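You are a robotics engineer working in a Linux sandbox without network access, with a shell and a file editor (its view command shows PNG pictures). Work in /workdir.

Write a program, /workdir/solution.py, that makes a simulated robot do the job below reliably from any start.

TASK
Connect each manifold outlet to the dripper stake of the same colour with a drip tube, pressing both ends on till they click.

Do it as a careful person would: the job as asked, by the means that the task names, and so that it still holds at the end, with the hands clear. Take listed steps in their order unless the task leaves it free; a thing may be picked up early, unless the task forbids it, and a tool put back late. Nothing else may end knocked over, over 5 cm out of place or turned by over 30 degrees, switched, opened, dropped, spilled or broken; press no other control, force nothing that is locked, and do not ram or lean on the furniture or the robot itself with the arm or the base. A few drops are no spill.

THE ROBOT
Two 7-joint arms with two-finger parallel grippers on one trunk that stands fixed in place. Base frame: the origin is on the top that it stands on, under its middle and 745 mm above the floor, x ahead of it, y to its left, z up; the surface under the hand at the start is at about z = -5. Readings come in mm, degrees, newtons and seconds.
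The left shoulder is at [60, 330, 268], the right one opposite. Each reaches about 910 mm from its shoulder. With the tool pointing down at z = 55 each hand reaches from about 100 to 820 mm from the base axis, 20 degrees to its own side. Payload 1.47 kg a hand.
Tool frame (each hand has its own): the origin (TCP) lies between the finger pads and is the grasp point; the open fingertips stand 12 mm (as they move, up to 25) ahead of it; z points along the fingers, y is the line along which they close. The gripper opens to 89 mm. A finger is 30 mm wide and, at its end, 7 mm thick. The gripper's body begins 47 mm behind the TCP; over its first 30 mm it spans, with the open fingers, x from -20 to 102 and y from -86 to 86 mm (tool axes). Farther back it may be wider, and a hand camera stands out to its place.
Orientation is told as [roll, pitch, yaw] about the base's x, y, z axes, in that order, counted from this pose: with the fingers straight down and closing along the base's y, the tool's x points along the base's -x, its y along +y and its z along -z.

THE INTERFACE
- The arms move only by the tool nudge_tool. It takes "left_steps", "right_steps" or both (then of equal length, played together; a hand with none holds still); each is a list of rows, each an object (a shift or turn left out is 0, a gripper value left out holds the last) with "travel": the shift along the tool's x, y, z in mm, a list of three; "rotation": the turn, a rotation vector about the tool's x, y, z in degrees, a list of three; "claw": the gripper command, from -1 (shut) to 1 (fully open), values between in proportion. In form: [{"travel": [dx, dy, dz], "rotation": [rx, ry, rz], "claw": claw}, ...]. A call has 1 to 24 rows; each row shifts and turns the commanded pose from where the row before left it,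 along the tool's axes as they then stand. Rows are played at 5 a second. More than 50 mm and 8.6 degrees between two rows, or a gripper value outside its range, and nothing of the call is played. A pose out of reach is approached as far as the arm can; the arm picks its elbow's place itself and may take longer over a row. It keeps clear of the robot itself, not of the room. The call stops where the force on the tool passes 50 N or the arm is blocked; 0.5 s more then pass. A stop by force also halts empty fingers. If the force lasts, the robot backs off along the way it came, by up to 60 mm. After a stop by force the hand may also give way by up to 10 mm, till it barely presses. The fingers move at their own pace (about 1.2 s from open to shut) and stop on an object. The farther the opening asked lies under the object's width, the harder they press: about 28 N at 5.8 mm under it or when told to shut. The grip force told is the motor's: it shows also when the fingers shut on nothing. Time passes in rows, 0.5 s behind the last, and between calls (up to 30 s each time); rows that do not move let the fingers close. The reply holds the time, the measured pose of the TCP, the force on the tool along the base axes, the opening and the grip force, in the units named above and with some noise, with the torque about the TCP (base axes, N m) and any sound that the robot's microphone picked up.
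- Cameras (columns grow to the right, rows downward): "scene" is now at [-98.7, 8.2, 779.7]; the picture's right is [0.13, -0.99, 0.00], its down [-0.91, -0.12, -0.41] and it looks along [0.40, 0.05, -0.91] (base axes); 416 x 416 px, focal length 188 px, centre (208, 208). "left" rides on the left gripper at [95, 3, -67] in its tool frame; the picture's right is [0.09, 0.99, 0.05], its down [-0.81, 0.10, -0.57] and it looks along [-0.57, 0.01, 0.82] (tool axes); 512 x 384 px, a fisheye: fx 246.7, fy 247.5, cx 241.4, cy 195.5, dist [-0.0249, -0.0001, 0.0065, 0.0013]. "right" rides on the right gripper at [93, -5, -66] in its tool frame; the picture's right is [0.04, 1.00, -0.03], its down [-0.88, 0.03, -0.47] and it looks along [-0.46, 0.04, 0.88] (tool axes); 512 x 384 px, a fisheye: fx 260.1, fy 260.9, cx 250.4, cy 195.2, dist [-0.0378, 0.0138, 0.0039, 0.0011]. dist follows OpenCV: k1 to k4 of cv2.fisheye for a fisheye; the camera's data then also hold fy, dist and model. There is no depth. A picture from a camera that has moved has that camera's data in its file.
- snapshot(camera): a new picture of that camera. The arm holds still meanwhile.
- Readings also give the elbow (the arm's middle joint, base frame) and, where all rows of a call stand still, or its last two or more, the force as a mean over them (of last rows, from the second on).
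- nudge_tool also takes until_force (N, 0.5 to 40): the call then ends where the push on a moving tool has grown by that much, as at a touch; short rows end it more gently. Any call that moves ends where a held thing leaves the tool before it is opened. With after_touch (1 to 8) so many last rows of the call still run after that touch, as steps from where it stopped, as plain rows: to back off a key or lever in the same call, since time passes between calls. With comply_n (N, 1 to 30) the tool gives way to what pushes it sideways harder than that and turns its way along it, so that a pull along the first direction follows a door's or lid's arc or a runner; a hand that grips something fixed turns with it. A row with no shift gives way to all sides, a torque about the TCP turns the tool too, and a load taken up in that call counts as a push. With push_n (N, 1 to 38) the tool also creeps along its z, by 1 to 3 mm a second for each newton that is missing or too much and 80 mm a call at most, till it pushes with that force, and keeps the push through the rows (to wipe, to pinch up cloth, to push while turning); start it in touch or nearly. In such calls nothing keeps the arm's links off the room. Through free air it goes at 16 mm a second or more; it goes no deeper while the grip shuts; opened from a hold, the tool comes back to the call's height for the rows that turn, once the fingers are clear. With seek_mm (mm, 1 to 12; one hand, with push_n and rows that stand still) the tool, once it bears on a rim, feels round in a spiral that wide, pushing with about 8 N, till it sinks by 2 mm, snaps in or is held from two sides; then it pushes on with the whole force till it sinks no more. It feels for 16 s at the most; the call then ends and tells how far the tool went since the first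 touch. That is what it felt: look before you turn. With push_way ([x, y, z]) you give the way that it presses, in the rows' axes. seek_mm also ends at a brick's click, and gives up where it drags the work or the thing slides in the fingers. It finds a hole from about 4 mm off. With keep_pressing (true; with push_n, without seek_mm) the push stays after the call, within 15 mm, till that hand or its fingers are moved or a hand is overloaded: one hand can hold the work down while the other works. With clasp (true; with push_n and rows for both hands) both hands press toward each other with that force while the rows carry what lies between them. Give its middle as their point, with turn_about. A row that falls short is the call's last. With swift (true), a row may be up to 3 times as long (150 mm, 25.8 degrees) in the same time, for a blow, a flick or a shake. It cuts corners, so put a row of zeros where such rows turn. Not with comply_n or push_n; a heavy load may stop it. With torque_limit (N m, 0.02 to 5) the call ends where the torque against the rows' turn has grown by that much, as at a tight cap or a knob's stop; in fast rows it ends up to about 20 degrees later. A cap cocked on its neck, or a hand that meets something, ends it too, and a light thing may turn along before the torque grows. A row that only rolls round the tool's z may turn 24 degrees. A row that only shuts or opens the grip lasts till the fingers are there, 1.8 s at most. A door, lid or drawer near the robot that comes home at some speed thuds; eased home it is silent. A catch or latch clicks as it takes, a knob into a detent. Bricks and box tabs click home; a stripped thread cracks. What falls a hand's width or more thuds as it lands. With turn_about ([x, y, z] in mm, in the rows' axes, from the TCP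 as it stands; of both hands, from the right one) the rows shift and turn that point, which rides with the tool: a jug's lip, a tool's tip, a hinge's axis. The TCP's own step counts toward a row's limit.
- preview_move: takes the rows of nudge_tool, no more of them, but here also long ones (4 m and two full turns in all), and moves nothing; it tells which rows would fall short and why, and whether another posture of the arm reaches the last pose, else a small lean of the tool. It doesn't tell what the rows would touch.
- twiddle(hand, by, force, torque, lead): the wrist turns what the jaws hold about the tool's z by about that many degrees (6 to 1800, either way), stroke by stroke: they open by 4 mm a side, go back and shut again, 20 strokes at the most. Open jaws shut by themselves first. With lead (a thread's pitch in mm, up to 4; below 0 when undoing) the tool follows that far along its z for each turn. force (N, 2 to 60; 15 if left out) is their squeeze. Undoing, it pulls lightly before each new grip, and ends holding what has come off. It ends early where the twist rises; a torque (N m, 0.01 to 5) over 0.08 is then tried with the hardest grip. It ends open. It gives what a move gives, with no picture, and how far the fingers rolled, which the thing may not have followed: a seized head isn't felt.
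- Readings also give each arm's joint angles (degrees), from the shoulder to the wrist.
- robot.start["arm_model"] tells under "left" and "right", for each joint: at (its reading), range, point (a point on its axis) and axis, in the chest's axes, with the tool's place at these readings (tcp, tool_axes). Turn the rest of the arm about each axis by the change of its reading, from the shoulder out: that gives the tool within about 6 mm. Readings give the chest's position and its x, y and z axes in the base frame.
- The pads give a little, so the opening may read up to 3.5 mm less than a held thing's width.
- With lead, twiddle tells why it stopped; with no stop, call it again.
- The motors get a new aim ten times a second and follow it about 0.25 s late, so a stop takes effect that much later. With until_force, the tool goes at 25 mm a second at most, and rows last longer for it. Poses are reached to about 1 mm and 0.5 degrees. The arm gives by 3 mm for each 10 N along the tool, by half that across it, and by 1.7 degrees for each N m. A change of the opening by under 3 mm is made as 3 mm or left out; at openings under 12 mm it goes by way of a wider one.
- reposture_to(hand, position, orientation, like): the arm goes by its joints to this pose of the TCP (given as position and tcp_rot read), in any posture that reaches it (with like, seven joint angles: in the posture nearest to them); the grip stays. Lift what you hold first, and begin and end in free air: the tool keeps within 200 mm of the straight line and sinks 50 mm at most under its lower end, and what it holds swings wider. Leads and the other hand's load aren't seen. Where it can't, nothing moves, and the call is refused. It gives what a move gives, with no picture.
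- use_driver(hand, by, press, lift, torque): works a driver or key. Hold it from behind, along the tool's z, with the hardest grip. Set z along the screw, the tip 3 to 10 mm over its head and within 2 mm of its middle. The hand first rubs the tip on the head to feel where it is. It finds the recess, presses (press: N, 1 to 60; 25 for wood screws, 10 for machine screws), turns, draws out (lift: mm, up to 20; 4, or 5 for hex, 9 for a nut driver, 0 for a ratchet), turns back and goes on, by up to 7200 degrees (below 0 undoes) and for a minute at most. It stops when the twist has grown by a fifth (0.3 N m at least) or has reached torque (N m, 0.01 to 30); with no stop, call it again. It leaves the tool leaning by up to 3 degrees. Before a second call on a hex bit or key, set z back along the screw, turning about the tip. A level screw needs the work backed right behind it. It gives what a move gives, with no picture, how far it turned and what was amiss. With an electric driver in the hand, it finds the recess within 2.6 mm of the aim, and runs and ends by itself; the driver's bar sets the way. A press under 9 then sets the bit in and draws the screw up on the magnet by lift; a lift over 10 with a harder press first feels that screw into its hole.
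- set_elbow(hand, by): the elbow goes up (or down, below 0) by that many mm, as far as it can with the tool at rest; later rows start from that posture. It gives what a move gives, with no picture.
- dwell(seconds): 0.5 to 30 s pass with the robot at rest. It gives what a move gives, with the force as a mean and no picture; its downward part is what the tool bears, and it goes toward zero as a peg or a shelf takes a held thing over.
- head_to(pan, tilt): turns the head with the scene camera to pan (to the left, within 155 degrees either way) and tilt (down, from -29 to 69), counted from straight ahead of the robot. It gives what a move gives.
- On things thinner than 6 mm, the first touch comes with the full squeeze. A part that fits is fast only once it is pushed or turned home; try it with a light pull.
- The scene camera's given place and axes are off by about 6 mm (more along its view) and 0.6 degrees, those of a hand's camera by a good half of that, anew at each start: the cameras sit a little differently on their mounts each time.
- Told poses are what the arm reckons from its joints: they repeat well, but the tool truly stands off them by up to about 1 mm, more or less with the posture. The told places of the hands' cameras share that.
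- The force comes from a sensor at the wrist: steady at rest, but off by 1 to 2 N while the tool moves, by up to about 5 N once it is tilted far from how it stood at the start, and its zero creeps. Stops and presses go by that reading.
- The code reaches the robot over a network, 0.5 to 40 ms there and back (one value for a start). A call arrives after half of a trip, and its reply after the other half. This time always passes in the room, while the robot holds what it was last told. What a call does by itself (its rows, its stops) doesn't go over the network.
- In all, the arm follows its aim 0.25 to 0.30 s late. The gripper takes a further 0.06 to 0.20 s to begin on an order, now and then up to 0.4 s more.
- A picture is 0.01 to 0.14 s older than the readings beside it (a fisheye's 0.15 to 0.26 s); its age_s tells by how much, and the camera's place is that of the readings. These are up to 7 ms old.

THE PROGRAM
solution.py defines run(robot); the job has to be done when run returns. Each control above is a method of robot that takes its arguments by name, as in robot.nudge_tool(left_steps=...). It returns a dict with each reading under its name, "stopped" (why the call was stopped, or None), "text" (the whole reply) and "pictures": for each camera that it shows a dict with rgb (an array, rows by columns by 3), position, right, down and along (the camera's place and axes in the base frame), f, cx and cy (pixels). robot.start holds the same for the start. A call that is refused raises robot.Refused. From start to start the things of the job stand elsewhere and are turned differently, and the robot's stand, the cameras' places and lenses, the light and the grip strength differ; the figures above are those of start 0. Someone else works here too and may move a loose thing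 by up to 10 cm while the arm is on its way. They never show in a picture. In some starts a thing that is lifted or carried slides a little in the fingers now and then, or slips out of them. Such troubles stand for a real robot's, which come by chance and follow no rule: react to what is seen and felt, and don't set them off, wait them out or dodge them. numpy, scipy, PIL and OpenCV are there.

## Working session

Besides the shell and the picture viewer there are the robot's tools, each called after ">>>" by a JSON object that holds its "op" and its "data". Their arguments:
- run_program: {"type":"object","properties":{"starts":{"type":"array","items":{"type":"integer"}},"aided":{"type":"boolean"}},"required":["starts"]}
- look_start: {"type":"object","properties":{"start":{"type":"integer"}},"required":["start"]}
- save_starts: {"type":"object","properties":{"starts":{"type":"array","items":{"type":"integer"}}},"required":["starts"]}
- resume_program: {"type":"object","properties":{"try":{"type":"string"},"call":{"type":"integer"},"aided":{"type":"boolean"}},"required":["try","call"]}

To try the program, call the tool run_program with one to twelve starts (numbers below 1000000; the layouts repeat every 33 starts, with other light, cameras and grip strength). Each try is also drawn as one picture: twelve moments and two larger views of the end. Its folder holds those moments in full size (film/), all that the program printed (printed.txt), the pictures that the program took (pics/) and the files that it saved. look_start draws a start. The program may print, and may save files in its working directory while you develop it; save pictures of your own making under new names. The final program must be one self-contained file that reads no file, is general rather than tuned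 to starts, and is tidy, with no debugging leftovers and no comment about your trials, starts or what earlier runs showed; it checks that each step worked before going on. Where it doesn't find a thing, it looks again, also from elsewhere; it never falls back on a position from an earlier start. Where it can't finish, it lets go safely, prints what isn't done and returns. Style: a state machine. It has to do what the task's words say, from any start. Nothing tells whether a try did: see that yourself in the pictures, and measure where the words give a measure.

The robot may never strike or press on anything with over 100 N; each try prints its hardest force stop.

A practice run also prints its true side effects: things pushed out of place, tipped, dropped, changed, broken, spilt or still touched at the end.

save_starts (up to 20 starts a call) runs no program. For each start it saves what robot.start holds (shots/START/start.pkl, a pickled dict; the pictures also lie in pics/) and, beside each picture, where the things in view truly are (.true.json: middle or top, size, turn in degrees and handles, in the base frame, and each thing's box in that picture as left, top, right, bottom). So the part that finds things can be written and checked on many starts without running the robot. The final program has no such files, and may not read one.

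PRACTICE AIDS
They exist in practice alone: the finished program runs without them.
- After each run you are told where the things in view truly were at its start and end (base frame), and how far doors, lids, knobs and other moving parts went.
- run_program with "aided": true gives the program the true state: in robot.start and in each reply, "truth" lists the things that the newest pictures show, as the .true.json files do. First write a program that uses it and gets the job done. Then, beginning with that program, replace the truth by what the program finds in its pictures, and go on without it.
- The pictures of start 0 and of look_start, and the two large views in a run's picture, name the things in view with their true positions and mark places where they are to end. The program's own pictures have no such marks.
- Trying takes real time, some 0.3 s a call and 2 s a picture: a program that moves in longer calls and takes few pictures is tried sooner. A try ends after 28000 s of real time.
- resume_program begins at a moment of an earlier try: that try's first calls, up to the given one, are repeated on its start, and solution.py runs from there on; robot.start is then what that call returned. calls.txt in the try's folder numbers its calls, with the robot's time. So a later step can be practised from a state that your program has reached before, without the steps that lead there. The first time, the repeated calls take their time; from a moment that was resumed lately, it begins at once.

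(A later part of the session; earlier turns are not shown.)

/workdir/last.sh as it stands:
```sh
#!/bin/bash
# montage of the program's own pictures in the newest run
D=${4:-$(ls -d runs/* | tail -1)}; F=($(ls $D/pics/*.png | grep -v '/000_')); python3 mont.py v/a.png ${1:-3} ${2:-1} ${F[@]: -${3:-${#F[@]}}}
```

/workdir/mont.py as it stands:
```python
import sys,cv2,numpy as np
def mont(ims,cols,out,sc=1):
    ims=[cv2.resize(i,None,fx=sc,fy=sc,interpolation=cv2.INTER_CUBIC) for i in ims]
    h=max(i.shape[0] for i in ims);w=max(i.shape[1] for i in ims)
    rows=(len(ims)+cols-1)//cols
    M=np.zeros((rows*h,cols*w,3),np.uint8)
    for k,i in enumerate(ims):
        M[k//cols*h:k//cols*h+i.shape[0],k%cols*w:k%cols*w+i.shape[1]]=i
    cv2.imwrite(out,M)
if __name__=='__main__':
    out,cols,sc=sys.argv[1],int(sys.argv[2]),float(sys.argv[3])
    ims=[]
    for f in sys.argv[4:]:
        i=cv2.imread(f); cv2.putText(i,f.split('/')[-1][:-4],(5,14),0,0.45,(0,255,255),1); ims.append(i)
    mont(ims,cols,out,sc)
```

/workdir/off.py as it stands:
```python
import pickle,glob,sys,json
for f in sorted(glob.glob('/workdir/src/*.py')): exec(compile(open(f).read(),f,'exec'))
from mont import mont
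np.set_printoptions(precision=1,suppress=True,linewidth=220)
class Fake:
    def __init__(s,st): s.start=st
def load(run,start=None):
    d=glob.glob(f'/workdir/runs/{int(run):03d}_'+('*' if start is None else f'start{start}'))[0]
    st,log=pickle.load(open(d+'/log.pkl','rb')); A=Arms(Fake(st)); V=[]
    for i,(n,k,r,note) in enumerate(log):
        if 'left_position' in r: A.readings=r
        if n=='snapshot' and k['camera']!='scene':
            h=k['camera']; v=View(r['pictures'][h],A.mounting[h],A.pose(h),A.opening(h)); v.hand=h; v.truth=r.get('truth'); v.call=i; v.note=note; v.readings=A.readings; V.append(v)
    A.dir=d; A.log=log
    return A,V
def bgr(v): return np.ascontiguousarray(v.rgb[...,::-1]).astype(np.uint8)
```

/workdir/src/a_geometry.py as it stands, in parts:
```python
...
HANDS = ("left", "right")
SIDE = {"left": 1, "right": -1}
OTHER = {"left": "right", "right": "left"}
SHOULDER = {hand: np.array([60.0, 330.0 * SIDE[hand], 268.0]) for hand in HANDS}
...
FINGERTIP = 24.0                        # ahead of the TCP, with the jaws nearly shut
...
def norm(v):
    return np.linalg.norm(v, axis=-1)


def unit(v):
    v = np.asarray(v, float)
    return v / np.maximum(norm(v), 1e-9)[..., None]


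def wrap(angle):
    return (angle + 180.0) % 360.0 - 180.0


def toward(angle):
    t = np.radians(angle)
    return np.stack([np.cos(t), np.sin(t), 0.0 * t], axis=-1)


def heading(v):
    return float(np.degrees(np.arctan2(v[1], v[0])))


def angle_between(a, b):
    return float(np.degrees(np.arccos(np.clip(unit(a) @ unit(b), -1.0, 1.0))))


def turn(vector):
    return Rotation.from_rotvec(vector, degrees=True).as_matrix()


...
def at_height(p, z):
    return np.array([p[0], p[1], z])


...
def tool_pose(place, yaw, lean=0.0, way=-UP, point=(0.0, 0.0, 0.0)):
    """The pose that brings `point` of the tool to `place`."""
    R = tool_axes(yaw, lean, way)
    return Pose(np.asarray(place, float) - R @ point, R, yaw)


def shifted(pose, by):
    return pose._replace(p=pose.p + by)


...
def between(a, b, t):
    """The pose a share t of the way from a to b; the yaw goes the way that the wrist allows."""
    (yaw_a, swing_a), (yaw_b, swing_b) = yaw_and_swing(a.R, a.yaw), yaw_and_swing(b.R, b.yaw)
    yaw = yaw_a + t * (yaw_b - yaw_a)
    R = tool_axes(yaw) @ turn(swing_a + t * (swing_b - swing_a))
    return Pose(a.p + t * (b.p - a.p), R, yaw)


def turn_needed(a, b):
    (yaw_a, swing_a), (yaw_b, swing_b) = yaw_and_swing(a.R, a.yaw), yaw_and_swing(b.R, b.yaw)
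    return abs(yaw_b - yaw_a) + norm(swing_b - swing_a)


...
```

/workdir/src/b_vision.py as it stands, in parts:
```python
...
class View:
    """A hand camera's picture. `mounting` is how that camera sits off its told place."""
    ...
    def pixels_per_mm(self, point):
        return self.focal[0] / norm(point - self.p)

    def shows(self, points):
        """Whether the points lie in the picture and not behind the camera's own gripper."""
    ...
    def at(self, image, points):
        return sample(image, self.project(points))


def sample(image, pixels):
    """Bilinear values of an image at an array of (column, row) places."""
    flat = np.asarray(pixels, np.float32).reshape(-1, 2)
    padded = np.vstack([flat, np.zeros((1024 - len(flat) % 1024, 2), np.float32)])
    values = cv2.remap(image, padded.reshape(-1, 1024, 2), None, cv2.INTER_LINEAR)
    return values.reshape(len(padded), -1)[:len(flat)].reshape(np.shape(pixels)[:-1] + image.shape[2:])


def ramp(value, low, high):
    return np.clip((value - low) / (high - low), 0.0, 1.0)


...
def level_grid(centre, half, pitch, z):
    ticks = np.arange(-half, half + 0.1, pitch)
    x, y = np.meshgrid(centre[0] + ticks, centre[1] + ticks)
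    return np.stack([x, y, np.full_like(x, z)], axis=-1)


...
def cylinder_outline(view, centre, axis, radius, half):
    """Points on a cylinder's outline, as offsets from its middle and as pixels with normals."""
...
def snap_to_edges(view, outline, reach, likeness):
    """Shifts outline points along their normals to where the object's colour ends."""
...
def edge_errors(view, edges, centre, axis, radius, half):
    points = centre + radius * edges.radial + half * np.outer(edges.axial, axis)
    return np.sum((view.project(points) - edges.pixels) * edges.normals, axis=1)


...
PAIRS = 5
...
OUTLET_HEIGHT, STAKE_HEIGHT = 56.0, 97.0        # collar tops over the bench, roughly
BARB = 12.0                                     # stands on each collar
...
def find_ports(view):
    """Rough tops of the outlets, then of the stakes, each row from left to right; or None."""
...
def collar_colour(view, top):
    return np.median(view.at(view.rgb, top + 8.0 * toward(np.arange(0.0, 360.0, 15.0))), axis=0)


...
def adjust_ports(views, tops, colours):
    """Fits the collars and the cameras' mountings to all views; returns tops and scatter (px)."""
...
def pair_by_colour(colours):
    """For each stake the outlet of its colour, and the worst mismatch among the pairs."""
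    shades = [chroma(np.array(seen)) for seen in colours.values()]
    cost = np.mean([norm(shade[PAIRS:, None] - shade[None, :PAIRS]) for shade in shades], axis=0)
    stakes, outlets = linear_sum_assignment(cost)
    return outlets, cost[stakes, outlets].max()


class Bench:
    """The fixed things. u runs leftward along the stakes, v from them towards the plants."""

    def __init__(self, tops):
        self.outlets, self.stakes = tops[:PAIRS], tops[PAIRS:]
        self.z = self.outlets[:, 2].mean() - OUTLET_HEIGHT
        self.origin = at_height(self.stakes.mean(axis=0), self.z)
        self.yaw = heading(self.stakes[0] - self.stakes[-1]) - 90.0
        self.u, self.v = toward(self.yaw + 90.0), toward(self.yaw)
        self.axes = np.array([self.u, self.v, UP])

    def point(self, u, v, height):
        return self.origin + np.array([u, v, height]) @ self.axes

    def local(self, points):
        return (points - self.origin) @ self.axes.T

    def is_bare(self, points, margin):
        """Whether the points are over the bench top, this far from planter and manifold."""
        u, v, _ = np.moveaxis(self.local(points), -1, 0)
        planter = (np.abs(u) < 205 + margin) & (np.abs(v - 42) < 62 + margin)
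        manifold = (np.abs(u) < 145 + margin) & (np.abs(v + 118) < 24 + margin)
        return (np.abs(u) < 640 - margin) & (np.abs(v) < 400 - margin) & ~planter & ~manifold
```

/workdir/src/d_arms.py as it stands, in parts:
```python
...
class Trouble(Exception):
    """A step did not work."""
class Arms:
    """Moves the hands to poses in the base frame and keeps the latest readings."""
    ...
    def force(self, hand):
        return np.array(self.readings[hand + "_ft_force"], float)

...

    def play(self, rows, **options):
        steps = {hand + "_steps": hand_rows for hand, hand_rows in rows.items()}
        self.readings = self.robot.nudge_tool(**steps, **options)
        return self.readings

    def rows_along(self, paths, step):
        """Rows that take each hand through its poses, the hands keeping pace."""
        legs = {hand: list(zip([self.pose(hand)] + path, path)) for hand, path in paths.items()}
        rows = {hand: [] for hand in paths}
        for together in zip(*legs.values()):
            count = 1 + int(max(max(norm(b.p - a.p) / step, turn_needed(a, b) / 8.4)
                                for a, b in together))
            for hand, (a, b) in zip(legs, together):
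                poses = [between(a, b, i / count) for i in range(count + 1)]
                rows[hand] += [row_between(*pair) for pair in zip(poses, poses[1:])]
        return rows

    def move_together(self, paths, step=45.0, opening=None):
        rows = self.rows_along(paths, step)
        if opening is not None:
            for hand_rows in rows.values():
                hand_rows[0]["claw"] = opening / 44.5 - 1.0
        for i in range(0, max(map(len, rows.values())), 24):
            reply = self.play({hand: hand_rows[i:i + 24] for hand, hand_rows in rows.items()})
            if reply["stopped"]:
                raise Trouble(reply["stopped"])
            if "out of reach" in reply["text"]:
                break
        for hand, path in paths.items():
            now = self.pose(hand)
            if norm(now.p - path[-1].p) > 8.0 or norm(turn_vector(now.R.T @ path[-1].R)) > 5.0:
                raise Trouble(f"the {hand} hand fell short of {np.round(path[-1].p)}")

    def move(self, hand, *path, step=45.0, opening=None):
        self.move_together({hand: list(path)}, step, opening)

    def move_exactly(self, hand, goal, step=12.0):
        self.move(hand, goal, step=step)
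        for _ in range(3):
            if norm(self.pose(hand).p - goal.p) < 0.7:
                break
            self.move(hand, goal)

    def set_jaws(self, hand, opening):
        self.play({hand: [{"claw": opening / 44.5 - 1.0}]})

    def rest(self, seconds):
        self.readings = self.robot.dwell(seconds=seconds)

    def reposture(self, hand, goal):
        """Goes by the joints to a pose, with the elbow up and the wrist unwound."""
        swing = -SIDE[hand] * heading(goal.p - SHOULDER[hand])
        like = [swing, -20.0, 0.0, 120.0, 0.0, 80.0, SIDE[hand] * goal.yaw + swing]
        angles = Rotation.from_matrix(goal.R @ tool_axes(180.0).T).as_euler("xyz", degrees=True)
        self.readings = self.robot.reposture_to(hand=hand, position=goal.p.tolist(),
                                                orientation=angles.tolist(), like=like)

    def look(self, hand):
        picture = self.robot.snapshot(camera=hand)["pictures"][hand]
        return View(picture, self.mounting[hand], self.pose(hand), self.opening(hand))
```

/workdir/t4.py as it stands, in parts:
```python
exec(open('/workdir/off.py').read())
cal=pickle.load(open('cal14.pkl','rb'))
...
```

View /workdir/v/a.png

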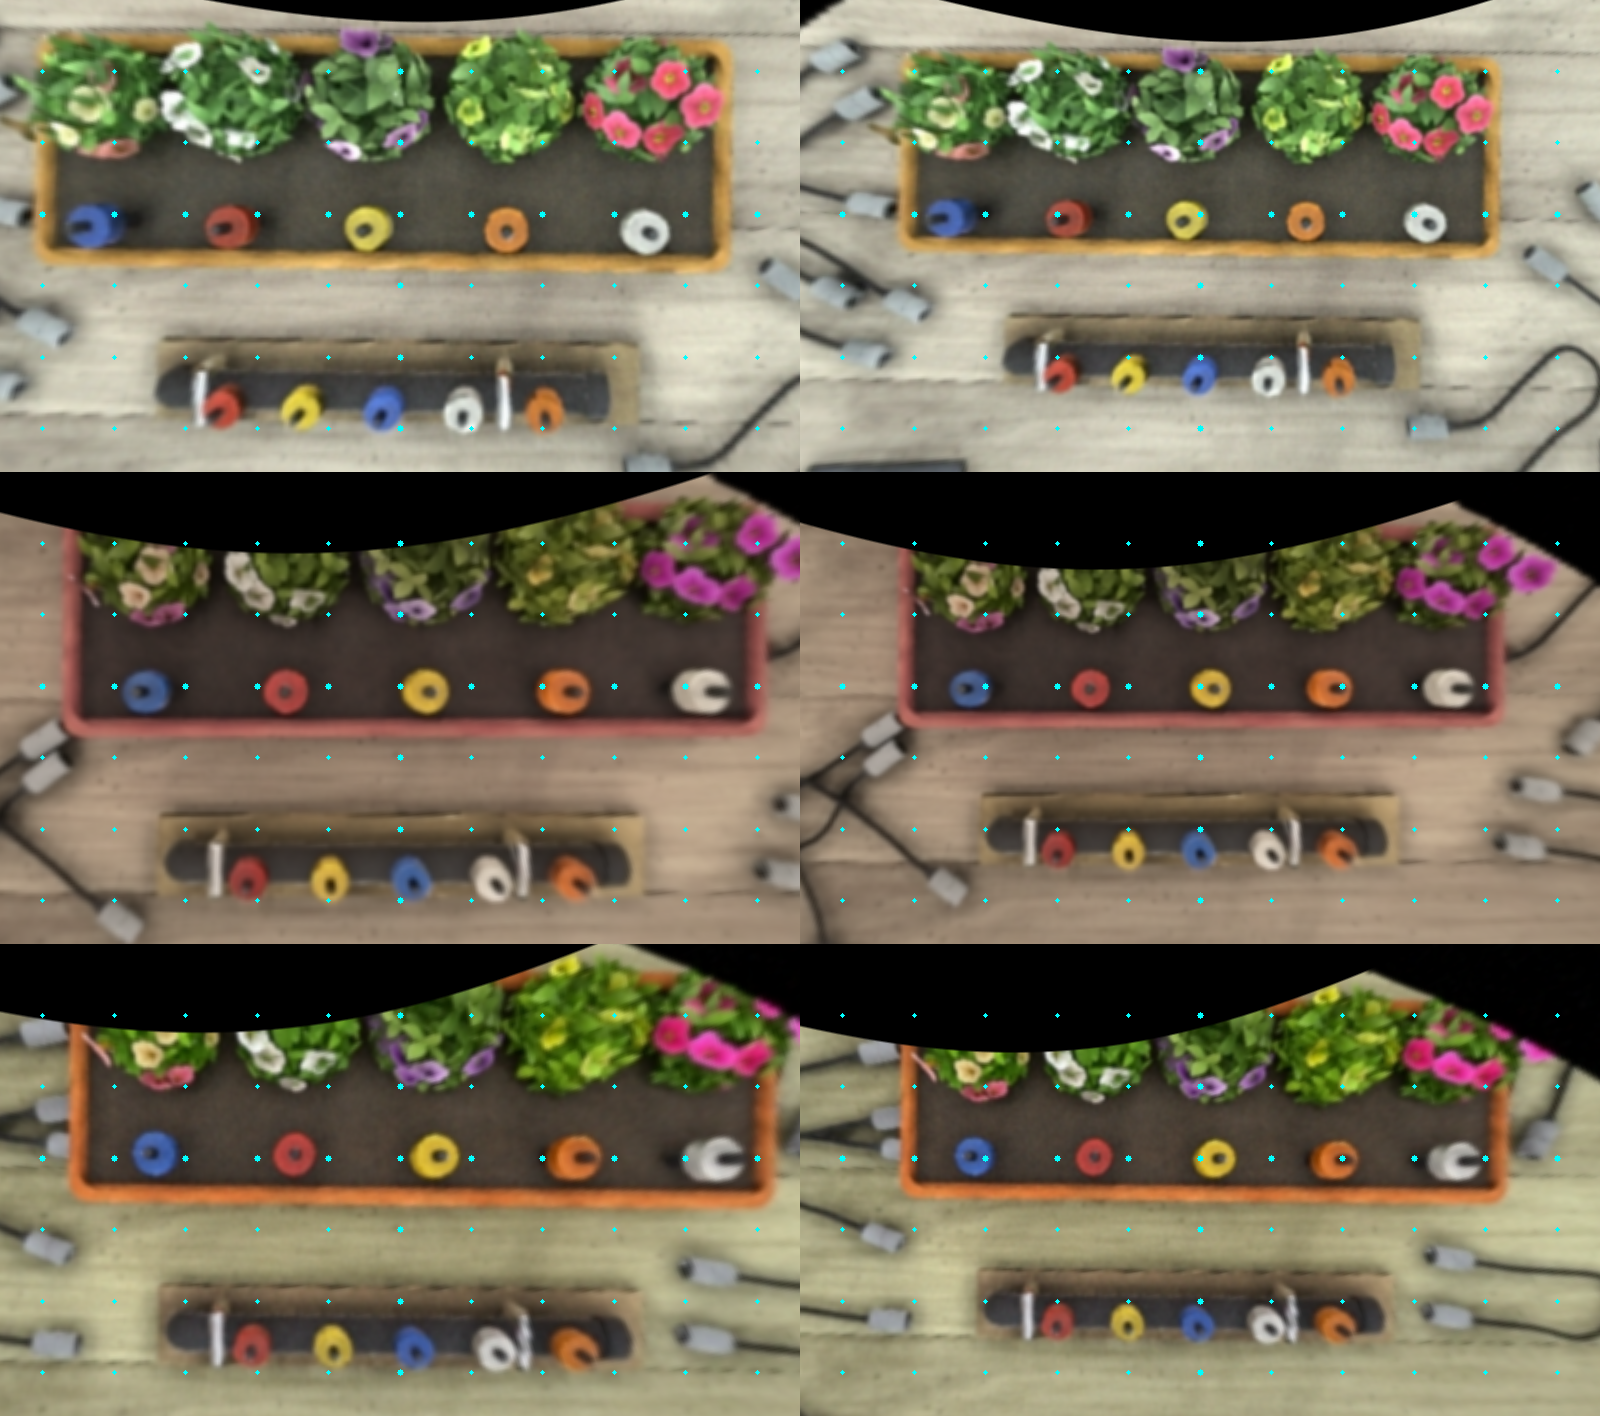

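```bash
cd /workdir && python3 - <<'E'
s=open('src/b_vision.py').read()
i=s.index('class Bench:')
s=s[:i]+'''class Bench:
    """The fixed things. u runs leftward along the stakes, v from them towards the plants."""

    # Middle and half size in u and v, and height: planter, flowers, stakes, the manifold's
    # board and pipe, the room that fitted tubes take, the plants in the corners, the fence.
    BOXES = np.array([(0, 42, 212, 70, 62), (0, 65, 185, 38, 125), (0, 0, 162, 13, 135),
                      (0, -117, 170, 30, 14), (0, -117, 148, 20, 50), (0, -60, 115, 70, 130),
                      (527, 301, 90, 90, 295), (-531, 301, 90, 90, 235), (0, 440, 700, 50, 300)])

    def __init__(self, tops):
        self.outlets, self.stakes = tops[:PAIRS], tops[PAIRS:]
        self.z = self.outlets[:, 2].mean() - OUTLET_HEIGHT
        self.origin = at_height(self.stakes.mean(axis=0), self.z)
        self.yaw = heading(self.stakes[0] - self.stakes[-1]) - 90.0
        self.u, self.v = toward(self.yaw + 90.0), toward(self.yaw)
        self.axes = np.array([self.u, self.v, UP])

    def point(self, u, v, height):
        return self.origin + np.array([u, v, height]) @ self.axes

    def local(self, points):
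        return (points - self.origin) @ self.axes.T

    def clearance(self, points):
        """Distance of the points from the things on the bench and from the robot's feet."""
        q = self.local(points)[..., None, :]
        beside = np.abs(q[..., :2] - self.BOXES[:, :2]) - self.BOXES[:, 2:4]
        out = np.concatenate([beside, q[..., 2:] - self.BOXES[:, 4:]], axis=-1)
        boxes = norm(np.maximum(out, 0.0)) + np.minimum(out.max(axis=-1), 0.0)
        feet = norm(points[..., None, :2] - FEET[:, :2]) - FEET[:, 2]
        return np.minimum(boxes.min(axis=-1), feet.min(axis=-1))

    def in_sight(self, view, points):
        """Whether points on the bench top are in the picture with nothing fixed before them."""
        slant = (view.p - points) / (view.p[2] - points[..., 2:])
        free = np.all(np.abs(self.local(points)[..., :2]) < (630, 390), axis=-1) & view.shows(points)
        for rise in (0.0, 45.0, 105.0):
            free &= self.clearance(points + rise * slant) > -6.0
        return free


'''
open('src/b_vision.py','w').write(s)
s=open('src/a_geometry.py').read()
s=s.replace('''UP = np''','''FEET = np.array([(60.0, 330.0, 60.0), (60.0, -330.0, 60.0), (0.0, 0.0, 52.0)])     # x, y, radius
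UP = np''')
open('src/a_geometry.py','w').write(s)

s=open('src/d_arms.py').read()
s=s.replace('def rows_along(self, paths, step):','def rows_along(self, paths, step, turn_step=8.4):').replace('turn_needed(a, b) / 8.4','turn_needed(a, b) / turn_step')
s=s.replace('''    def move_together(''','''    def reaches(self, paths):
        rows = self.rows_along(paths, 250.0, 40.0)
        reply = self.robot.preview_move(**{hand + "_steps": rows[hand] for hand in paths})
        return "every row is in reach" in reply["text"]

    def move_together(''')
s=s.replace('''    def play(self''','''    def holds(self, hand):
        return 13.0 < self.opening(hand) < 20.0 and self.readings[hand + "_gripper_force"] > 10.0

    def play(self''')
open('src/d_arms.py','w').write(s)
E
cat > src/c_connectors.py <<'E'
# ---------------------------------------------------------------- connectors

BODY_RADIUS, BODY_HALF = 8.2, 14.5              # the grey part; a black boot joins it to the tube

# mouth is the direction from the grey part's centre to its open end.
Connector = namedtuple("Connector", "centre mouth score", defaults=[1.0])


class Palette:
    """Tells connectors and tubes from wood, by how the bare bench looks in the same picture."""

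    def __init__(self, view, bench):
        places = level_grid(bench.origin, 500.0, 20.0, bench.z)
        places = places[bench.in_sight(view, places)]
        self.wood = np.median(view.at(view.rgb, places) if len(places) else view.rgb.reshape(-1, 3), axis=0)

    def brightness(self, rgb):
        return rgb.sum(axis=-1) / self.wood.sum()

    def grey(self, rgb):
        bluer = np.log((rgb + 6.0) / (self.wood + 6.0)) @ np.float32([-0.6, -0.4, 1.0])
        return ramp(bluer, 0.04, 0.10) * ramp(bluer, 0.75, 0.55) * ramp(self.brightness(rgb), 0.3, 0.42)

    def black(self, rgb):
        return ramp(self.brightness(rgb), 0.7, 0.48)


def lying_connectors(view, bench, centre, half):
    """Connectors that lie on the bench within a square: grey oblongs with a black tail."""
    palette = Palette(view, bench)
    grid = level_grid(centre, half, 2.0, bench.z + BODY_RADIUS + 2.0)
    rgb, shown = view.at(view.rgb, grid), view.shows(grid)
    black = np.float32(palette.black(rgb) * shown)
    grey = np.float32(palette.grey(rgb) * shown) * (1 - black)
    tail = ndimage.maximum_filter(black, 3)
    steep = norm(view.p - grid) < 1.5 * (view.p[2] - bench.z)
    cells = np.argwhere((cv2.blur(grey, (5, 5)) > 0.5) & steep)
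    cells = cells[bench.in_sight(view, grid[tuple(cells.T)])]
    mouths = toward(np.arange(0.0, 360.0, 10.0))

    def share(image, along, across):
        a, b = np.array(list(product(along, across))).T
        offsets = a[:, None] * mouths[:, None, :2] + b[:, None] * np.cross(UP, mouths)[:, None, :2]
        return sample(image, cells[:, None, None, ::-1] + offsets / 2.0).mean(axis=-1)

    def flanks(image, along, across):
        left, right = share(image, along, [across]), share(image, along, [-across])
        return 0.7 * np.minimum(left, right) + 0.3 * np.maximum(left, right)

    score = share(grey, (-12, -6, 0, 6, 12), (-5.5, 0, 5.5)) ** 2 * (1 - flanks(grey, (-10, 0, 10), 14))
    score *= (1 - 0.7 * share(grey, (21,), (-4, 4))) * share(tail, (-19, -24, -29, -34), (0,))
    score *= 1 - flanks(black + grey, (-24, -32, -40), 11)
    places, best, found = grid[tuple(cells.T)], score.max(axis=1), []
    for i in np.argsort(-best)[:np.sum(best > 0.55)]:
        if all(norm(places[i] - other.centre) > 14.0 for other in found):
            near = norm(places - places[i]) < 7.0
            weight = np.maximum(score[near] - 0.8 * best[i], 0.0)
            place = np.average(places[near], axis=0, weights=weight.sum(axis=1))
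            found.append(Connector(place, unit(weight.sum(axis=0) @ mouths), float(best[i])))
    return found


def fit_connector(views, bench, guess, reaches):
    """Fits a connector's outline to the edges in the views; the score is the share that fits."""
    palettes = [Palette(view, bench) for view in views]
    centre, mouth = guess.centre, guess.mouth

    def errors(x, sightings):
        R = turn(x[3:6])
        parts = [edge_errors(view, edges._replace(radial=edges.radial @ R.T), centre + x[:3], R @ mouth,
                             BODY_RADIUS + x[6], BODY_HALF + x[7]) for view, edges in zip(views, sightings)]
        return np.concatenate([x / ([6.0] * 3 + [15.0] * 3 + [0.4, 0.7])] + parts)

    for reach in reaches:
        outlines = [cylinder_outline(view, centre, mouth, BODY_RADIUS, BODY_HALF) for view in views]
        sightings = [snap_to_edges(view, outline, round(reach * view.pixels_per_mm(centre) + 0.5), palette.grey)
                     for view, outline, palette in zip(views, outlines, palettes)]
        fit = least_squares(errors, np.zeros(8), args=(sightings,), loss="soft_l1", f_scale=0.6)
        centre, mouth = centre + fit.x[:3], turn(fit.x[3:6]) @ mouth
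    fitting = np.sum(np.abs(fit.fun[8:]) < 1.0) / sum(len(outline.axial) for outline in outlines)
    return Connector(centre, mouth, float(fitting))


def hanging_connector(views, bench, near):
    """The connector that hangs mouth down close to a place, or None."""
    ticks = np.arange(-81.0, 82.0, 3.0)
    places = near + np.stack(np.meshgrid(ticks, ticks, ticks[9:-9]), axis=-1).reshape(-1, 3)
    maps, blob = [], np.ones(len(places))
    for view in views:
        palette = Palette(view, bench)
        grey, size = np.float32(palette.grey(view.rgb)), BODY_RADIUS * view.pixels_per_mm(near)
        spot = cv2.GaussianBlur(grey, (0, 0), 0.6 * size) - cv2.GaussianBlur(grey, (0, 0), 2.5 * size)
        blob *= np.maximum(view.at(spot, places), 0.0) * view.shows(places)
        maps.append((grey, ndimage.maximum_filter(np.float32(palette.black(view.rgb)), 3)))
    places = places[np.argsort(-blob)[:600], None]
    mouths = unit([(x, y, -1.0) for x, y in product(np.arange(-0.9, 0.91, 0.18), repeat=2)])
    score = np.ones((len(places), len(mouths)))
    for view, (grey, tail) in zip(views, maps):
        aside = unit(np.cross(places - view.p, mouths))

        def share(image, along, across):
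            spots = [places + a * mouths + b * aside for a, b in product(along, across)]
            return view.at(image, np.array(spots)).mean(axis=0)

        score *= share(grey, (-12, 0, 12), (-5.5, 5.5)) * (1 - 0.8 * share(grey, (-10, 10), (-12, 12)))
        score *= (1 - 0.6 * share(grey, (25,), (0,))) * (0.3 + 0.7 * share(tail, (-22, -30, -38), (0,)))
    place, mouth = np.unravel_index(np.argmax(score), score.shape)
    if score.max() < 0.4 ** len(views):
        return None
    return fit_connector(views, bench, Connector(places[place, 0], mouths[mouth]), (4.0, 2.5, 1.5))


E
cat > src/e_job.py <<'E'
# ---------------------------------------------------------------- grips

LEAN = 36.0                             # between the tool and a connector held for mounting
MOUNT_GRIP = Connector(np.array([6.0, 0.0, 21.0]), turn([0.0, LEAN, 0.0]) @ UP)     # in the tool's frame
GIVE = np.array([0.15, 0.15, 0.3])      # mm that the arm yields per newton, along the tool's axes
CLEAR_HEIGHT = 320.0                    # of the TCP over the bench, for travelling
HANDOVER_V = 240.0                      # tubes change hands over the bare strip behind the planter

Pick = namedtuple("Pick", "hand connector yaw lean opening merit")
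End = namedtuple("End", "top yaw taking_yaw")       # a hand's port, and its yaw there and when taking


def gripper_points(opening):
    """Points on the gripper's hull, in the tool's frame."""
    half = opening / 2
    layers = [((-15, 0, 15), (half, half + 8), FINGERTIP), ((-15, 15), (half + 14,), 0.0),
              ((-15, 15), (half + 38,), -30.0), ((-32, 32), (20, 55), -61.0),
              ((60, 102), (15,), -47.0), ((-57, 120), (20,), -85.0), ((-57, 50), (45,), -130.0)]
    return np.array([(x, side * y, z) for xs, ys, z in layers for x, y, side in product(xs, ys, (-1, 1))])


def in_base(pose, points):
    return pose.p + points @ pose.R.T


def wound(hand, place, yaw):
    """The yaw, give or take full turns, that the wrist reaches most easily at a place."""
    ahead = heading(place - SHOULDER[hand])
    return ahead + wrap(yaw - ahead)


def pick_pose(bench, connector, yaw, lean):
    """The pose with the fingertips at the bench top on both sides of a lying connector."""
    corner = np.array([15.0 * np.sign(lean), 0.0, FINGERTIP])
    place = connector.centre + np.sign(lean) * min(12.0, 170.0 / max(abs(lean), 1.0)) * toward(yaw)
    return tool_pose(at_height(place, bench.z), yaw, lean, point=corner)


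def possible_picks(bench, connectors):
    """Ways to pick up the connectors that keep the gripper clear, the most promising first."""
    picks = []
    for connector, hand, flip in product(connectors, HANDS, (0.0, 180.0)):
        yaw = wound(hand, connector.centre, heading(connector.mouth) + flip)
        others = np.array([other.centre + along * other.mouth for other in connectors
                           if other is not connector for along in (-45, -30, -15, 0, 8)]).reshape(-1, 3)
        for lean, opening in product((0.0, -18.0, 18.0, -32.0, 32.0), (38.0, 27.0)):
            pose = pick_pose(bench, connector, yaw, lean)
            hull = in_base(pose, gripper_points(opening))
            room = bench.clearance(hull).min()
            room = norm((hull[:12, None] - others)[..., :2]).min(initial=room + 6.0) - 6.0
            wrist = (in_base(pose, -220.0 * UP) - SHOULDER[hand])[:2]
            winding = abs(yaw - heading(wrist))
            merit = min(room, 16.0) + 0.4 * opening + 20.0 * connector.score - 0.25 * abs(lean)
            merit -= 0.4 * max(0.0, 210.0 - norm(wrist)) + 0.1 * max(0.0, norm(wrist) - 520.0)
            merit -= 0.2 * max(0.0, winding - 110.0) + 1.0 * (flip == 0.0)
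            merit -= 20.0 * (SIDE[hand] * bench.local(connector.centre)[0] < 0.0)
            if room > 1.0 and winding < 172.0 and 130.0 < norm(wrist) < 780.0:
                picks.append(Pick(hand, connector, yaw, lean, opening, merit))
    return sorted(picks, key=lambda pick: -pick.merit)


def mount_pose(end, grip, height):
    """The pose that holds a connector upright, its mouth at a height over a collar."""
    lean = np.degrees(np.arctan2(grip.mouth[0], grip.mouth[2]))
    return tool_pose(end.top + height * UP, end.yaw, lean, point=grip.centre + BODY_HALF * grip.mouth)


def backed_off(pose, by, aside=0.0):
    return shifted(pose, pose.R @ [0.0, aside, -by])


# ---------------------------------------------------------------- the state machine

class Job:
    """Each state is a method that does one step, checks it and returns the next state."""

    def __init__(self, robot):
        self.arms = Arms(robot)
        self.bench = None
        self.queues = {}            # by the hand that serves the stake: the pairs still to be joined
        self.ends = None            # the pair being joined, as an End for each hand
        self.pick = None
        self.grips = {}             # by hand: the held connector in the tool's frame
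        self.mountable = set()      # hands whose grip is fit for mounting
        self.tries = Counter()

    def run(self):
        state = self.survey
        while state:
            note(self, state.__name__)
            state = state()

    # ---- places

    def park_pose(self, hand):
        side = SIDE[hand]
        y = side * max(side * self.bench.origin[1] + 350.0, 150.0)
        return tool_pose([390.0, y, self.bench.z + CLEAR_HEIGHT], 0.0, -10.0)

    def raised(self, pose, height=CLEAR_HEIGHT):
        return pose._replace(p=at_height(pose.p, max(pose.p[2], self.bench.z + height)))

    def park(self, *hands):
        self.arms.move_together({hand: [self.raised(self.arms.pose(hand), 260.0), self.park_pose(hand)]
                                 for hand in hands})

    def handover_place(self, height):
        side = SIDE[self.stake_hand]
        u = -side * 60.0 - self.bench.point(0.0, HANDOVER_V, 0.0)[1]
        return self.bench.point(side * np.clip(side * u, -200.0, 80.0), HANDOVER_V, height)

    # ---- states: getting to know the bench

    def survey(self):
        arms = self.arms
        for hand in sorted(HANDS, key=lambda hand: -abs(arms.pose(hand).p[1])):
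            arms.reposture(hand, tool_pose([340.0, 260.0 * SIDE[hand], 330.0], 0.0))
        for x, y in product((300.0, 400.0), (150.0, 330.0)):
            arms.move_together({hand: [tool_pose([x, y * SIDE[hand], 330.0], 0.0)] for hand in HANDS})
            for hand in HANDS:
                tops = find_ports(arms.look(hand))
                if tops is not None:
                    self.bench = Bench(tops)
                    return self.measure_ports
        raise Trouble("the outlets and stakes are not to be seen")

    def measure_ports(self):
        arms, views, colours = self.arms, {}, {}
        self.park(*HANDS)
        for hand in HANDS:
            side = SIDE[hand]
            arms.move(hand, tool_pose(self.bench.point(0.0, -20.0, 290.0), self.bench.yaw))
            views[hand] = [arms.look(hand)]
            tops = find_ports(views[hand][0])
            if tops is None:
                raise Trouble("the outlets and stakes are not where they seemed")
            bench = self.bench = Bench(tops)
            colours[hand] = [collar_colour(views[hand][0], top) for top in tops]
            for u, v, height, yaw, lean in ((110, -60, 200, 75, 35), (0, 0, 215, 0, 30),
                                            (10, -60, 180, -90, -30), (0, -100, 200, -160, 30)):
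                pose = tool_pose(bench.point(side * u, v, height), bench.yaw + side * yaw, lean)
                if arms.reaches({hand: [pose]}):
                    arms.move(hand, pose)
                    views[hand].append(arms.look(hand))
            self.park(hand)
        tops, scatter = adjust_ports(views, tops, colours)
        self.bench = Bench(tops)
        self.partners, mismatch = pair_by_colour(colours)
        print('ports', [len(v) for v in views.values()], round(scatter, 2), round(mismatch, 3), self.partners, self.bench.origin)
        if scatter > 0.8 or mismatch > 0.12:
            raise Trouble("the collars do not fit the pictures")
        return self.plan_order

    def reachable_ends(self, stake, stake_hand):
        """How both hands can stand at a pair of ports, leaning apart; None if they can't."""
        bench, side, ends = self.bench, SIDE[stake_hand], {}
        roles = {stake_hand: (bench.stakes[stake], 90.0, (10.0, 0.0, -10.0)),
                 OTHER[stake_hand]: (bench.outlets[self.partners[stake]], 180.0,
                                     (10.0, 0.0, 30.0, -20.0, 50.0, -35.0, 70.0, -50.0))}
        for hand, (top, yaw, swings) in roles.items():
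            for swing in swings:
                ends[hand] = End(top, bench.yaw + side * (yaw + swing), bench.yaw + side * yaw)
                hull = in_base(mount_pose(ends[hand], MOUNT_GRIP, 0.0), gripper_points(30.0))
                clear = (norm(hull[:, None, :2] - FEET[:, :2]) - FEET[:, 2]).min() > 15.0
                poses = {each: mount_pose(end, MOUNT_GRIP, -8.0) for each, end in ends.items()}
                paths = {each: [self.raised(pose, 250.0), pose, backed_off(pose, 50.0)]
                         for each, pose in poses.items()}
                if clear and self.arms.reaches(paths):
                    break
            else:
                return None
        return ends

    def plan_order(self):
        """Each hand serves a run of stakes from the middle outward, so that it leans over bare ones."""
        ends = {key: self.reachable_ends(*key) for key in product(range(PAIRS), HANDS)}
        print({k: v and [round(abs(e.yaw - self.bench.yaw)) for e in v.values()] for k, v in ends.items()})
        plans = [{"left": [(stake, ends[stake, "left"]) for stake in reversed(range(split))],
                  "right": [(stake, ends[stake, "right"]) for stake in range(split, PAIRS)]}
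                 for split in sorted(range(PAIRS + 1), key=lambda split: abs(split - PAIRS // 2))]
        self.queues = min(plans, key=lambda plan: sum(not pair[1] for queue in plan.values() for pair in queue))
        return self.find_tube

    # ---- states: fetching a tube

    def find_tube(self):
        if not any(self.queues.values()):
            return None
        arms, bench, connectors = self.arms, self.bench, []
        for hand in HANDS:
            view = arms.look(hand)
            connectors += [new for new in lying_connectors(view, bench, view.p, 440.0)
                           if all(norm(new.centre - known.centre) > 14.0 for known in connectors)]
        picks = possible_picks(bench, connectors)
        print('seen', len(connectors), 'picks', len(picks))
        for pick in picks[:40]:
            pose = pick_pose(bench, pick.connector, pick.yaw, pick.lean)
            if arms.reaches({pick.hand: [self.raised(pose, 200.0), pose]}):
                self.pick = pick
                return self.grasp
        raise Trouble("no loose tube is to be had")

    def grasp(self):
        arms, bench, pick = self.arms, self.bench, self.pick
        hand = pick.hand
        pose = pick_pose(bench, pick.connector, pick.yaw, pick.lean)
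        arms.move(hand, self.raised(pose, 220.0), shifted(pose, 90.0 * UP), opening=pick.opening + 8.0)
        seen = [connector for connector in lying_connectors(arms.look(hand), bench, pose.p, 80.0)
                if norm(connector.centre - pick.connector.centre) < 14.0
                and angle_between(connector.mouth, pick.connector.mouth) < 30.0]
        if not seen:
            raise Trouble("the connector is not where it was seen")
        connector = min(seen, key=lambda connector: norm(connector.centre - pick.connector.centre))
        yaw = pick.yaw + wrap(heading(connector.mouth) - heading(pick.connector.mouth))
        pose = pick_pose(bench, connector, yaw, pick.lean)
        print('pick', hand, connector.centre, round(yaw), pick[3:5], round(pick.merit), check(self, connector))
        arms.move(hand, shifted(pose, 70.0 * UP), shifted(pose, 22.0 * UP), step=25.0, opening=pick.opening)
        arms.play(arms.rows_along({hand: [shifted(pose, -6.0 * UP)]}, 3.0), until_force=4.0)
        touched = arms.pose(hand)
        if touched.p[2] > pose.p[2] + 7.0:
            raise Trouble("the fingers met something above the bench")
        arms.move(hand, shifted(touched, 2.5 * UP))
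        arms.set_jaws(hand, 0.0)
        print('  touch', round(touched.p[2] - pose.p[2], 1), 'opening', arms.opening(hand))
        if not arms.holds(hand):
            raise Trouble("the jaws missed the connector")
        now = arms.pose(hand)
        self.grips = {hand: Connector((connector.centre - now.p) @ now.R, connector.mouth @ now.R)}
        self.stake_hand = OTHER[hand] if self.queues[OTHER[hand]] else hand
        self.ends = self.queues[self.stake_hand][0][1]
        return self.carry

    def carry(self):
        """Takes the tube round the planter and holds it so that the far connector hangs free."""
        arms, bench = self.arms, self.bench
        (hand, grip), = self.grips.items()
        now = arms.pose(hand)
        u, v, _ = bench.local(now.p)
        self.hanging = self.handover_place(150.0)
        mouth_yaw = self.ends[hand].taking_yaw
        place = self.hanging + 75.0 * toward(mouth_yaw) + 205.0 * UP
        yaw = wound(hand, place, mouth_yaw + (0.0 if grip.mouth[0] > 0 else 180.0))
        goal = tool_pose(place, yaw, self.pick.lean, point=grip.centre)
        lane = np.sign(u) * 290.0
        corners = [(lane, min(v, 60.0)), (lane, 170.0)] if v < 150.0 else []
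        path = [shifted(now, 60.0 * UP), self.raised(now, 200.0)]
        for share, corner in zip((0.4, 0.8), corners):
            place = bench.point(*corner, CLEAR_HEIGHT + 20.0)
            path.append(between(now, goal, share)._replace(p=np.maximum(place, [280.0, -np.inf, -np.inf])))
        arms.move(hand, *path, goal, step=35.0)
        return self.take

    # ---- states: changing hands

    def take(self):
        """The free hand finds the hanging connector and grips it for mounting."""
        arms, bench = self.arms, self.bench
        holder, = self.grips
        hand = OTHER[holder]
        yaw, views = self.ends[hand].taking_yaw, []
        pose = tool_pose(self.hanging, yaw, LEAN, point=MOUNT_GRIP.centre)
        for aside in (-45.0, 45.0):
            arms.move(hand, backed_off(pose, 130.0, aside), opening=89.0)
            views.append(arms.look(hand))
        connector = hanging_connector(views, bench, self.hanging)
        if connector is None:
            raise Trouble("the hanging connector is not to be seen")
        print('hang', bench.local(connector.centre) - bench.local(self.hanging), 100 * bench.axes @ connector.mouth, round(connector.score, 2), check(self, connector))
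        pose = tool_pose(connector.centre, yaw, LEAN, connector.mouth, MOUNT_GRIP.centre)
        arms.move(hand, backed_off(pose, 110.0), backed_off(pose, 40.0), step=25.0, opening=64.0)
        connector = fit_connector(views + [arms.look(hand)], bench, connector, (4.0, 2.5, 1.5))
        print('    ', bench.local(connector.centre) - bench.local(self.hanging), 100 * bench.axes @ connector.mouth, round(connector.score, 2), check(self, connector))
        arms.move_exactly(hand, tool_pose(connector.centre, yaw, LEAN, connector.mouth, MOUNT_GRIP.centre))
        arms.look(hand)
        arms.set_jaws(hand, 0.0)
        arms.look(hand)
        if not arms.holds(hand):
            raise Trouble("the jaws missed the hanging connector")
        self.grips[hand] = MOUNT_GRIP
        print('     held', arms.opening(hand), check_grip(self, hand))
        self.mountable.add(hand)
        return self.bring if holder in self.mountable else self.let_hang

    def let_hang(self):
        """The hand with the unfit grip lets go, and the other holds that end out to it."""
        arms = self.arms
        holder, = self.mountable
        hand = OTHER[holder]
        arms.set_jaws(hand, 60.0)
        self.grips.pop(hand, None)
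        away = toward(self.ends[hand].taking_yaw)
        place = self.handover_place(290.0)
        self.hanging = place + 70.0 * away - 90.0 * UP
        now = arms.pose(hand)
        arms.move(hand, backed_off(now, 30.0), now._replace(p=place + 230.0 * away + 70.0 * UP))
        way = -UP - 0.35 * away
        arms.move(holder, tool_pose(place, self.ends[holder].taking_yaw, LEAN, way, MOUNT_GRIP.centre), step=30.0)
        return self.take

    # ---- states: mounting

    def bring(self):
        arms = self.arms
        for hand in HANDS:
            arms.look(hand)
        print('grips', [check_grip(self, hand) for hand in HANDS])
        goals = {hand: mount_pose(self.ends[hand], self.grips[hand], BARB + 6.0) for hand in HANDS}
        span = np.mean([arms.pose(hand).p - goals[hand].p for hand in HANDS], axis=0)
        paths = {}
        for hand, goal in goals.items():
            above = self.raised(goal, 250.0)
            apart = arms.pose(hand)._replace(p=at_height(goal.p + span, above.p[2]))
            paths[hand] = [apart, above, shifted(goal, 25.0 * UP)]
        arms.move_together(paths, step=30.0)
        arms.move_together({hand: [goal] for hand, goal in goals.items()}, step=10.0)
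        for hand in HANDS:
            arms.look(hand)
            print('over', hand, check_grip(self, hand))
        return self.seat

    def mouth_height(self, hand):
        grip = self.grips[hand]
        return in_base(self.arms.pose(hand), grip.centre + BODY_HALF * grip.mouth)[2] - self.ends[hand].top[2]

    def seat(self):
        arms = self.arms
        arms.rest(0.5)
        self.tare = {hand: arms.force(hand) for hand in HANDS}
        for hand in HANDS:
            p0 = arms.pose(hand).p
            goal = mount_pose(self.ends[hand], self.grips[hand], 0.0)
            arms.play(arms.rows_along({hand: [goal]}, 1.5), until_force=4.0)
            h0 = self.mouth_height(hand)
            if h0 > BARB - 4.0:
                arms.play({hand: [{}, {}]}, push_n=10.0, seek_mm=5.0, push_way=(-UP @ arms.pose(hand).R).tolist())
            print('seat', hand, round(h0, 1), round(self.mouth_height(hand), 1), (arms.pose(hand).p - p0)[:2], arms.force(hand) - self.tare[hand])
            if self.mouth_height(hand) > BARB - 4.0:
                raise Trouble("the connector did not find its barb")
        return self.press

    def push(self, hand, newtons):
        """One small step towards pushing straight down with that force; returns the push reached."""
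        arms = self.arms
        missing = (arms.force(hand) - self.tare[hand]) * [0.7, 0.7, 1.0] - newtons * UP
        missing[2] = max(missing[2], -7.0)
        arms.play({hand: [{"travel": (GIVE * (missing @ arms.pose(hand).R)).tolist()}]})
        return (arms.force(hand) - self.tare[hand])[2]

    def press(self):
        arms = self.arms
        for hand in HANDS:
            trace = []
            for _ in range(14):
                trace.append((round(self.push(hand, 36.0)), round(self.mouth_height(hand), 1)))
                if "snap" in str(arms.readings.get("heard")):
                    break
            else:
                print(trace)
                raise Trouble("the connector did not snap on")
            for _ in range(6):
                trace.append((round(self.push(hand, -4.0)), round(self.mouth_height(hand), 1)))
                if trace[-1][0] < -2.5:
                    break
            print('press', hand, ' '.join(f'{a}/{b}' for a, b in trace))
        return self.release

    def release(self):
        arms = self.arms
        arms.play({hand: [{"claw": 32.0 / 44.5 - 1.0}] for hand in HANDS})
        self.grips, self.mountable = {}, set()
        arms.move_together({hand: [backed_off(arms.pose(hand), 50.0)] for hand in HANDS}, step=15.0)
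        self.park(*HANDS)
        self.queues[self.stake_hand].pop(0)
        return self.find_tube


def run(robot):
    Job(robot).run()
E
cat > dev.py <<'E'


# ---- development wrapper: records every call
import pickle as _pickle, time as _time
np.set_printoptions(precision=1, suppress=True, linewidth=200)
class _Recorder:
    def __init__(s, robot):
        s._r = robot; s.start = robot.start; s.Refused = robot.Refused; s.log = []; s.note = ''; s.truth = None
    def __getattr__(s, name):
        f = getattr(s._r, name)
        def call(**k):
            r = f(**k)
            if name == 'snapshot': s.truth = r.get('truth')
            q = dict(r)
            if q.get('pictures'):
                q['pictures'] = {c: dict(p, rgb=cv2.imencode('.png', np.asarray(p['rgb'], np.uint8))[1]) for c, p in q['pictures'].items()} if name == 'snapshot' else None
            s.log.append((name, k, q, s.note)); return r
        return call
def note(job, name):
    job.arms.robot.note = dict(state=name, tops=job.bench and np.vstack([job.bench.outlets, job.bench.stakes]), mounting={h: m.copy() for h, m in job.arms.mounting.items()},
                               hanging=getattr(job, 'hanging', None), grips={h: tuple(g) for h, g in job.grips.items()}, ends=job.ends and {h: tuple(e) for h, e in job.ends.items()})
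def _nearest(job, p):
    T = [t for t in job.arms.robot.truth or [] if t['name'] == 'tube connector']
    return min(T, key=lambda t: norm(np.array(t['centre']) - p)) if T else None
def check(job, c):
    t = _nearest(job, c.centre)
    return t and f"err{c.centre - 4 * c.mouth - t['centre']} dtilt {angle_between(c.mouth, -UP) - t.get('tilt', 0):.0f}"
def check_grip(job, hand):
    pose = job.arms.pose(hand); g = job.grips[hand]; c = in_base(pose, g.centre); m = pose.R @ g.mouth; t = _nearest(job, c)
    if not t: return ''
    d = (np.array(t['centre']) + 4 * m - c) @ pose.R
    return f"n,y,m{np.array([d @ np.cross([0, 1, 0], g.mouth), d[1], d @ g.mouth])} tilt {angle_between(m, -UP):.0f}/{t.get('tilt', 0)}"
_run = run
def run(robot):
    rec = _Recorder(robot); t = _time.time()
    try: _run(rec)
    finally:
        _pickle.dump((robot.start, rec.log), open('log.pkl', 'wb')); print('calls', len(rec.log), 'real', round(_time.time() - t), 'cpu', round(_time.process_time()))
E
cat > build.sh <<'E'
#!/bin/bash
cd /workdir; cat src/*.py "$@" dev.py > solution.py; python3 -m py_compile solution.py && wc -l solution.py
E
chmod +x build.sh; ./build.sh; df -h /workdir | tail -1; du -sh runs
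python3 - <<'E'
s=open('/workdir/off.py').read()
s=s.replace("h=k['camera']; v=View(r['pictures'][h]","h=k['camera']; pic=r['pictures'][h]\n            if pic['rgb'].ndim<3: pic=dict(pic,rgb=cv2.imdecode(pic['rgb'],1))\n            if note: A.mounting[h][:]=note['mounting'][h]\n            v=View(pic")
open('/workdir/off.py','w').write(s)
E
```

```text
1004 solution.py
/dev/vda        252G  1.8G   80G   3% /
336M	runs
```

>>> {"op": "run_program", "data": {"starts": [0], "aided": true}}

```text
start 0: the program crashed; ended at 81 s after 74 calls; force stops 0; side effects: drip tube b is still touched; picture: runs/015_start0/film.png
truly, at the start (base frame, mm): drip tube middle [296.0, 395.0, -1.0]; tube connector middle [236.0, 340.0, 3.0], turned 162.0 degrees; tube connector middle [275.0, 305.0, 3.0], turned 150.0 degrees; drip tube middle [353.0, 426.0, 2.0]; tube connector middle [287.0, 363.0, 4.0], turned -43.0 degrees; tube connector middle [357.0, 331.0, 3.0], turned -13.0 degrees; drip tube middle [423.0, 426.0, -1.0]; tube connector middle [439.0, 339.0, 3.0], turned 129.0 degrees; tube connector middle [479.0, 358.0, 3.0], turned 65.0 degrees; drip tube middle [171.0, -215.0, -1.0]; tube connector middle [97.0, -169.0, 3.0], turned -144.0 degrees; tube connector middle [160.0, -122.0, 3.0], turned 0.0 degrees; drip tube middle [255.0, -307.0, -1.0]; tube connector middle [288.0, -222.0, 3.0], turned 140.0 degrees; tube connector middle [336.0, -266.0, 3.0], turned -42.0 degrees
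truly, at the end (base frame, mm): drip tube middle [296.0, 395.0, -1.0]; tube connector middle [236.0, 340.0, 3.0], turned -17.0 degrees; tube connector middle [275.0, 305.0, 3.0], turned 40.0 degrees; drip tube middle [608.0, 61.0, 266.0]; tube connector middle [596.0, 99.0, 137.0], turned 76.0 degrees; tube connector middle [515.0, 63.0, 349.0], turned -88.0 degrees; drip tube middle [423.0, 426.0, -1.0]; tube connector middle [439.0, 339.0, 3.0], turned 40.0 degrees; tube connector middle [479.0, 358.0, 3.0], turned 34.0 degrees; drip tube middle [171.0, -215.0, -1.0]; tube connector middle [97.0, -169.0, 3.0], turned -144.0 degrees; tube connector middle [160.0, -122.0, 3.0], turned 0.0 degrees; drip tube middle [255.0, -307.0, -1.0]
ports [5, 5] 0.42 0.047 [2 0 1 4 3] [344.4  49.5  -6. ]
{(0, 'left'): [100, 190], (0, 'right'): [100, 190], (1, 'left'): [100, 190], (1, 'right'): [100, 160], (2, 'left'): [100, 190], (2, 'right'): [100, 190], (3, 'left'): [100, 190], (3, 'right'): [100, 190], (4, 'left'): [100, 190], (4, 'right'): [100, 190]}
seen 9 picks 230
pick left [358.2 325.1   4.2] 74 (0.0, 38.0) 51 err[ 2.3 -2.1  1.2] dtilt 0
  touch 1.3 opening 16.8
calls 74 real 84 cpu 5
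Traceback (most recent call last):
  File "solution.py", line 1002, in run
    try: _run(rec)
         ~~~~^^^^^
  File "solution.py", line 966, in run
    Job(robot).run()
    ~~~~~~~~~~~~~~^^
  File "solution.py", line 679, in run
    state = state()
  File "solution.py", line 855, in take
    raise Trouble("the hanging connector is not to be seen")
<run_path>.Trouble: the hanging connector is not to be seen
```

```bash
cd /workdir && ./last.sh 3 1.2 3
```

```text
(no output)
```

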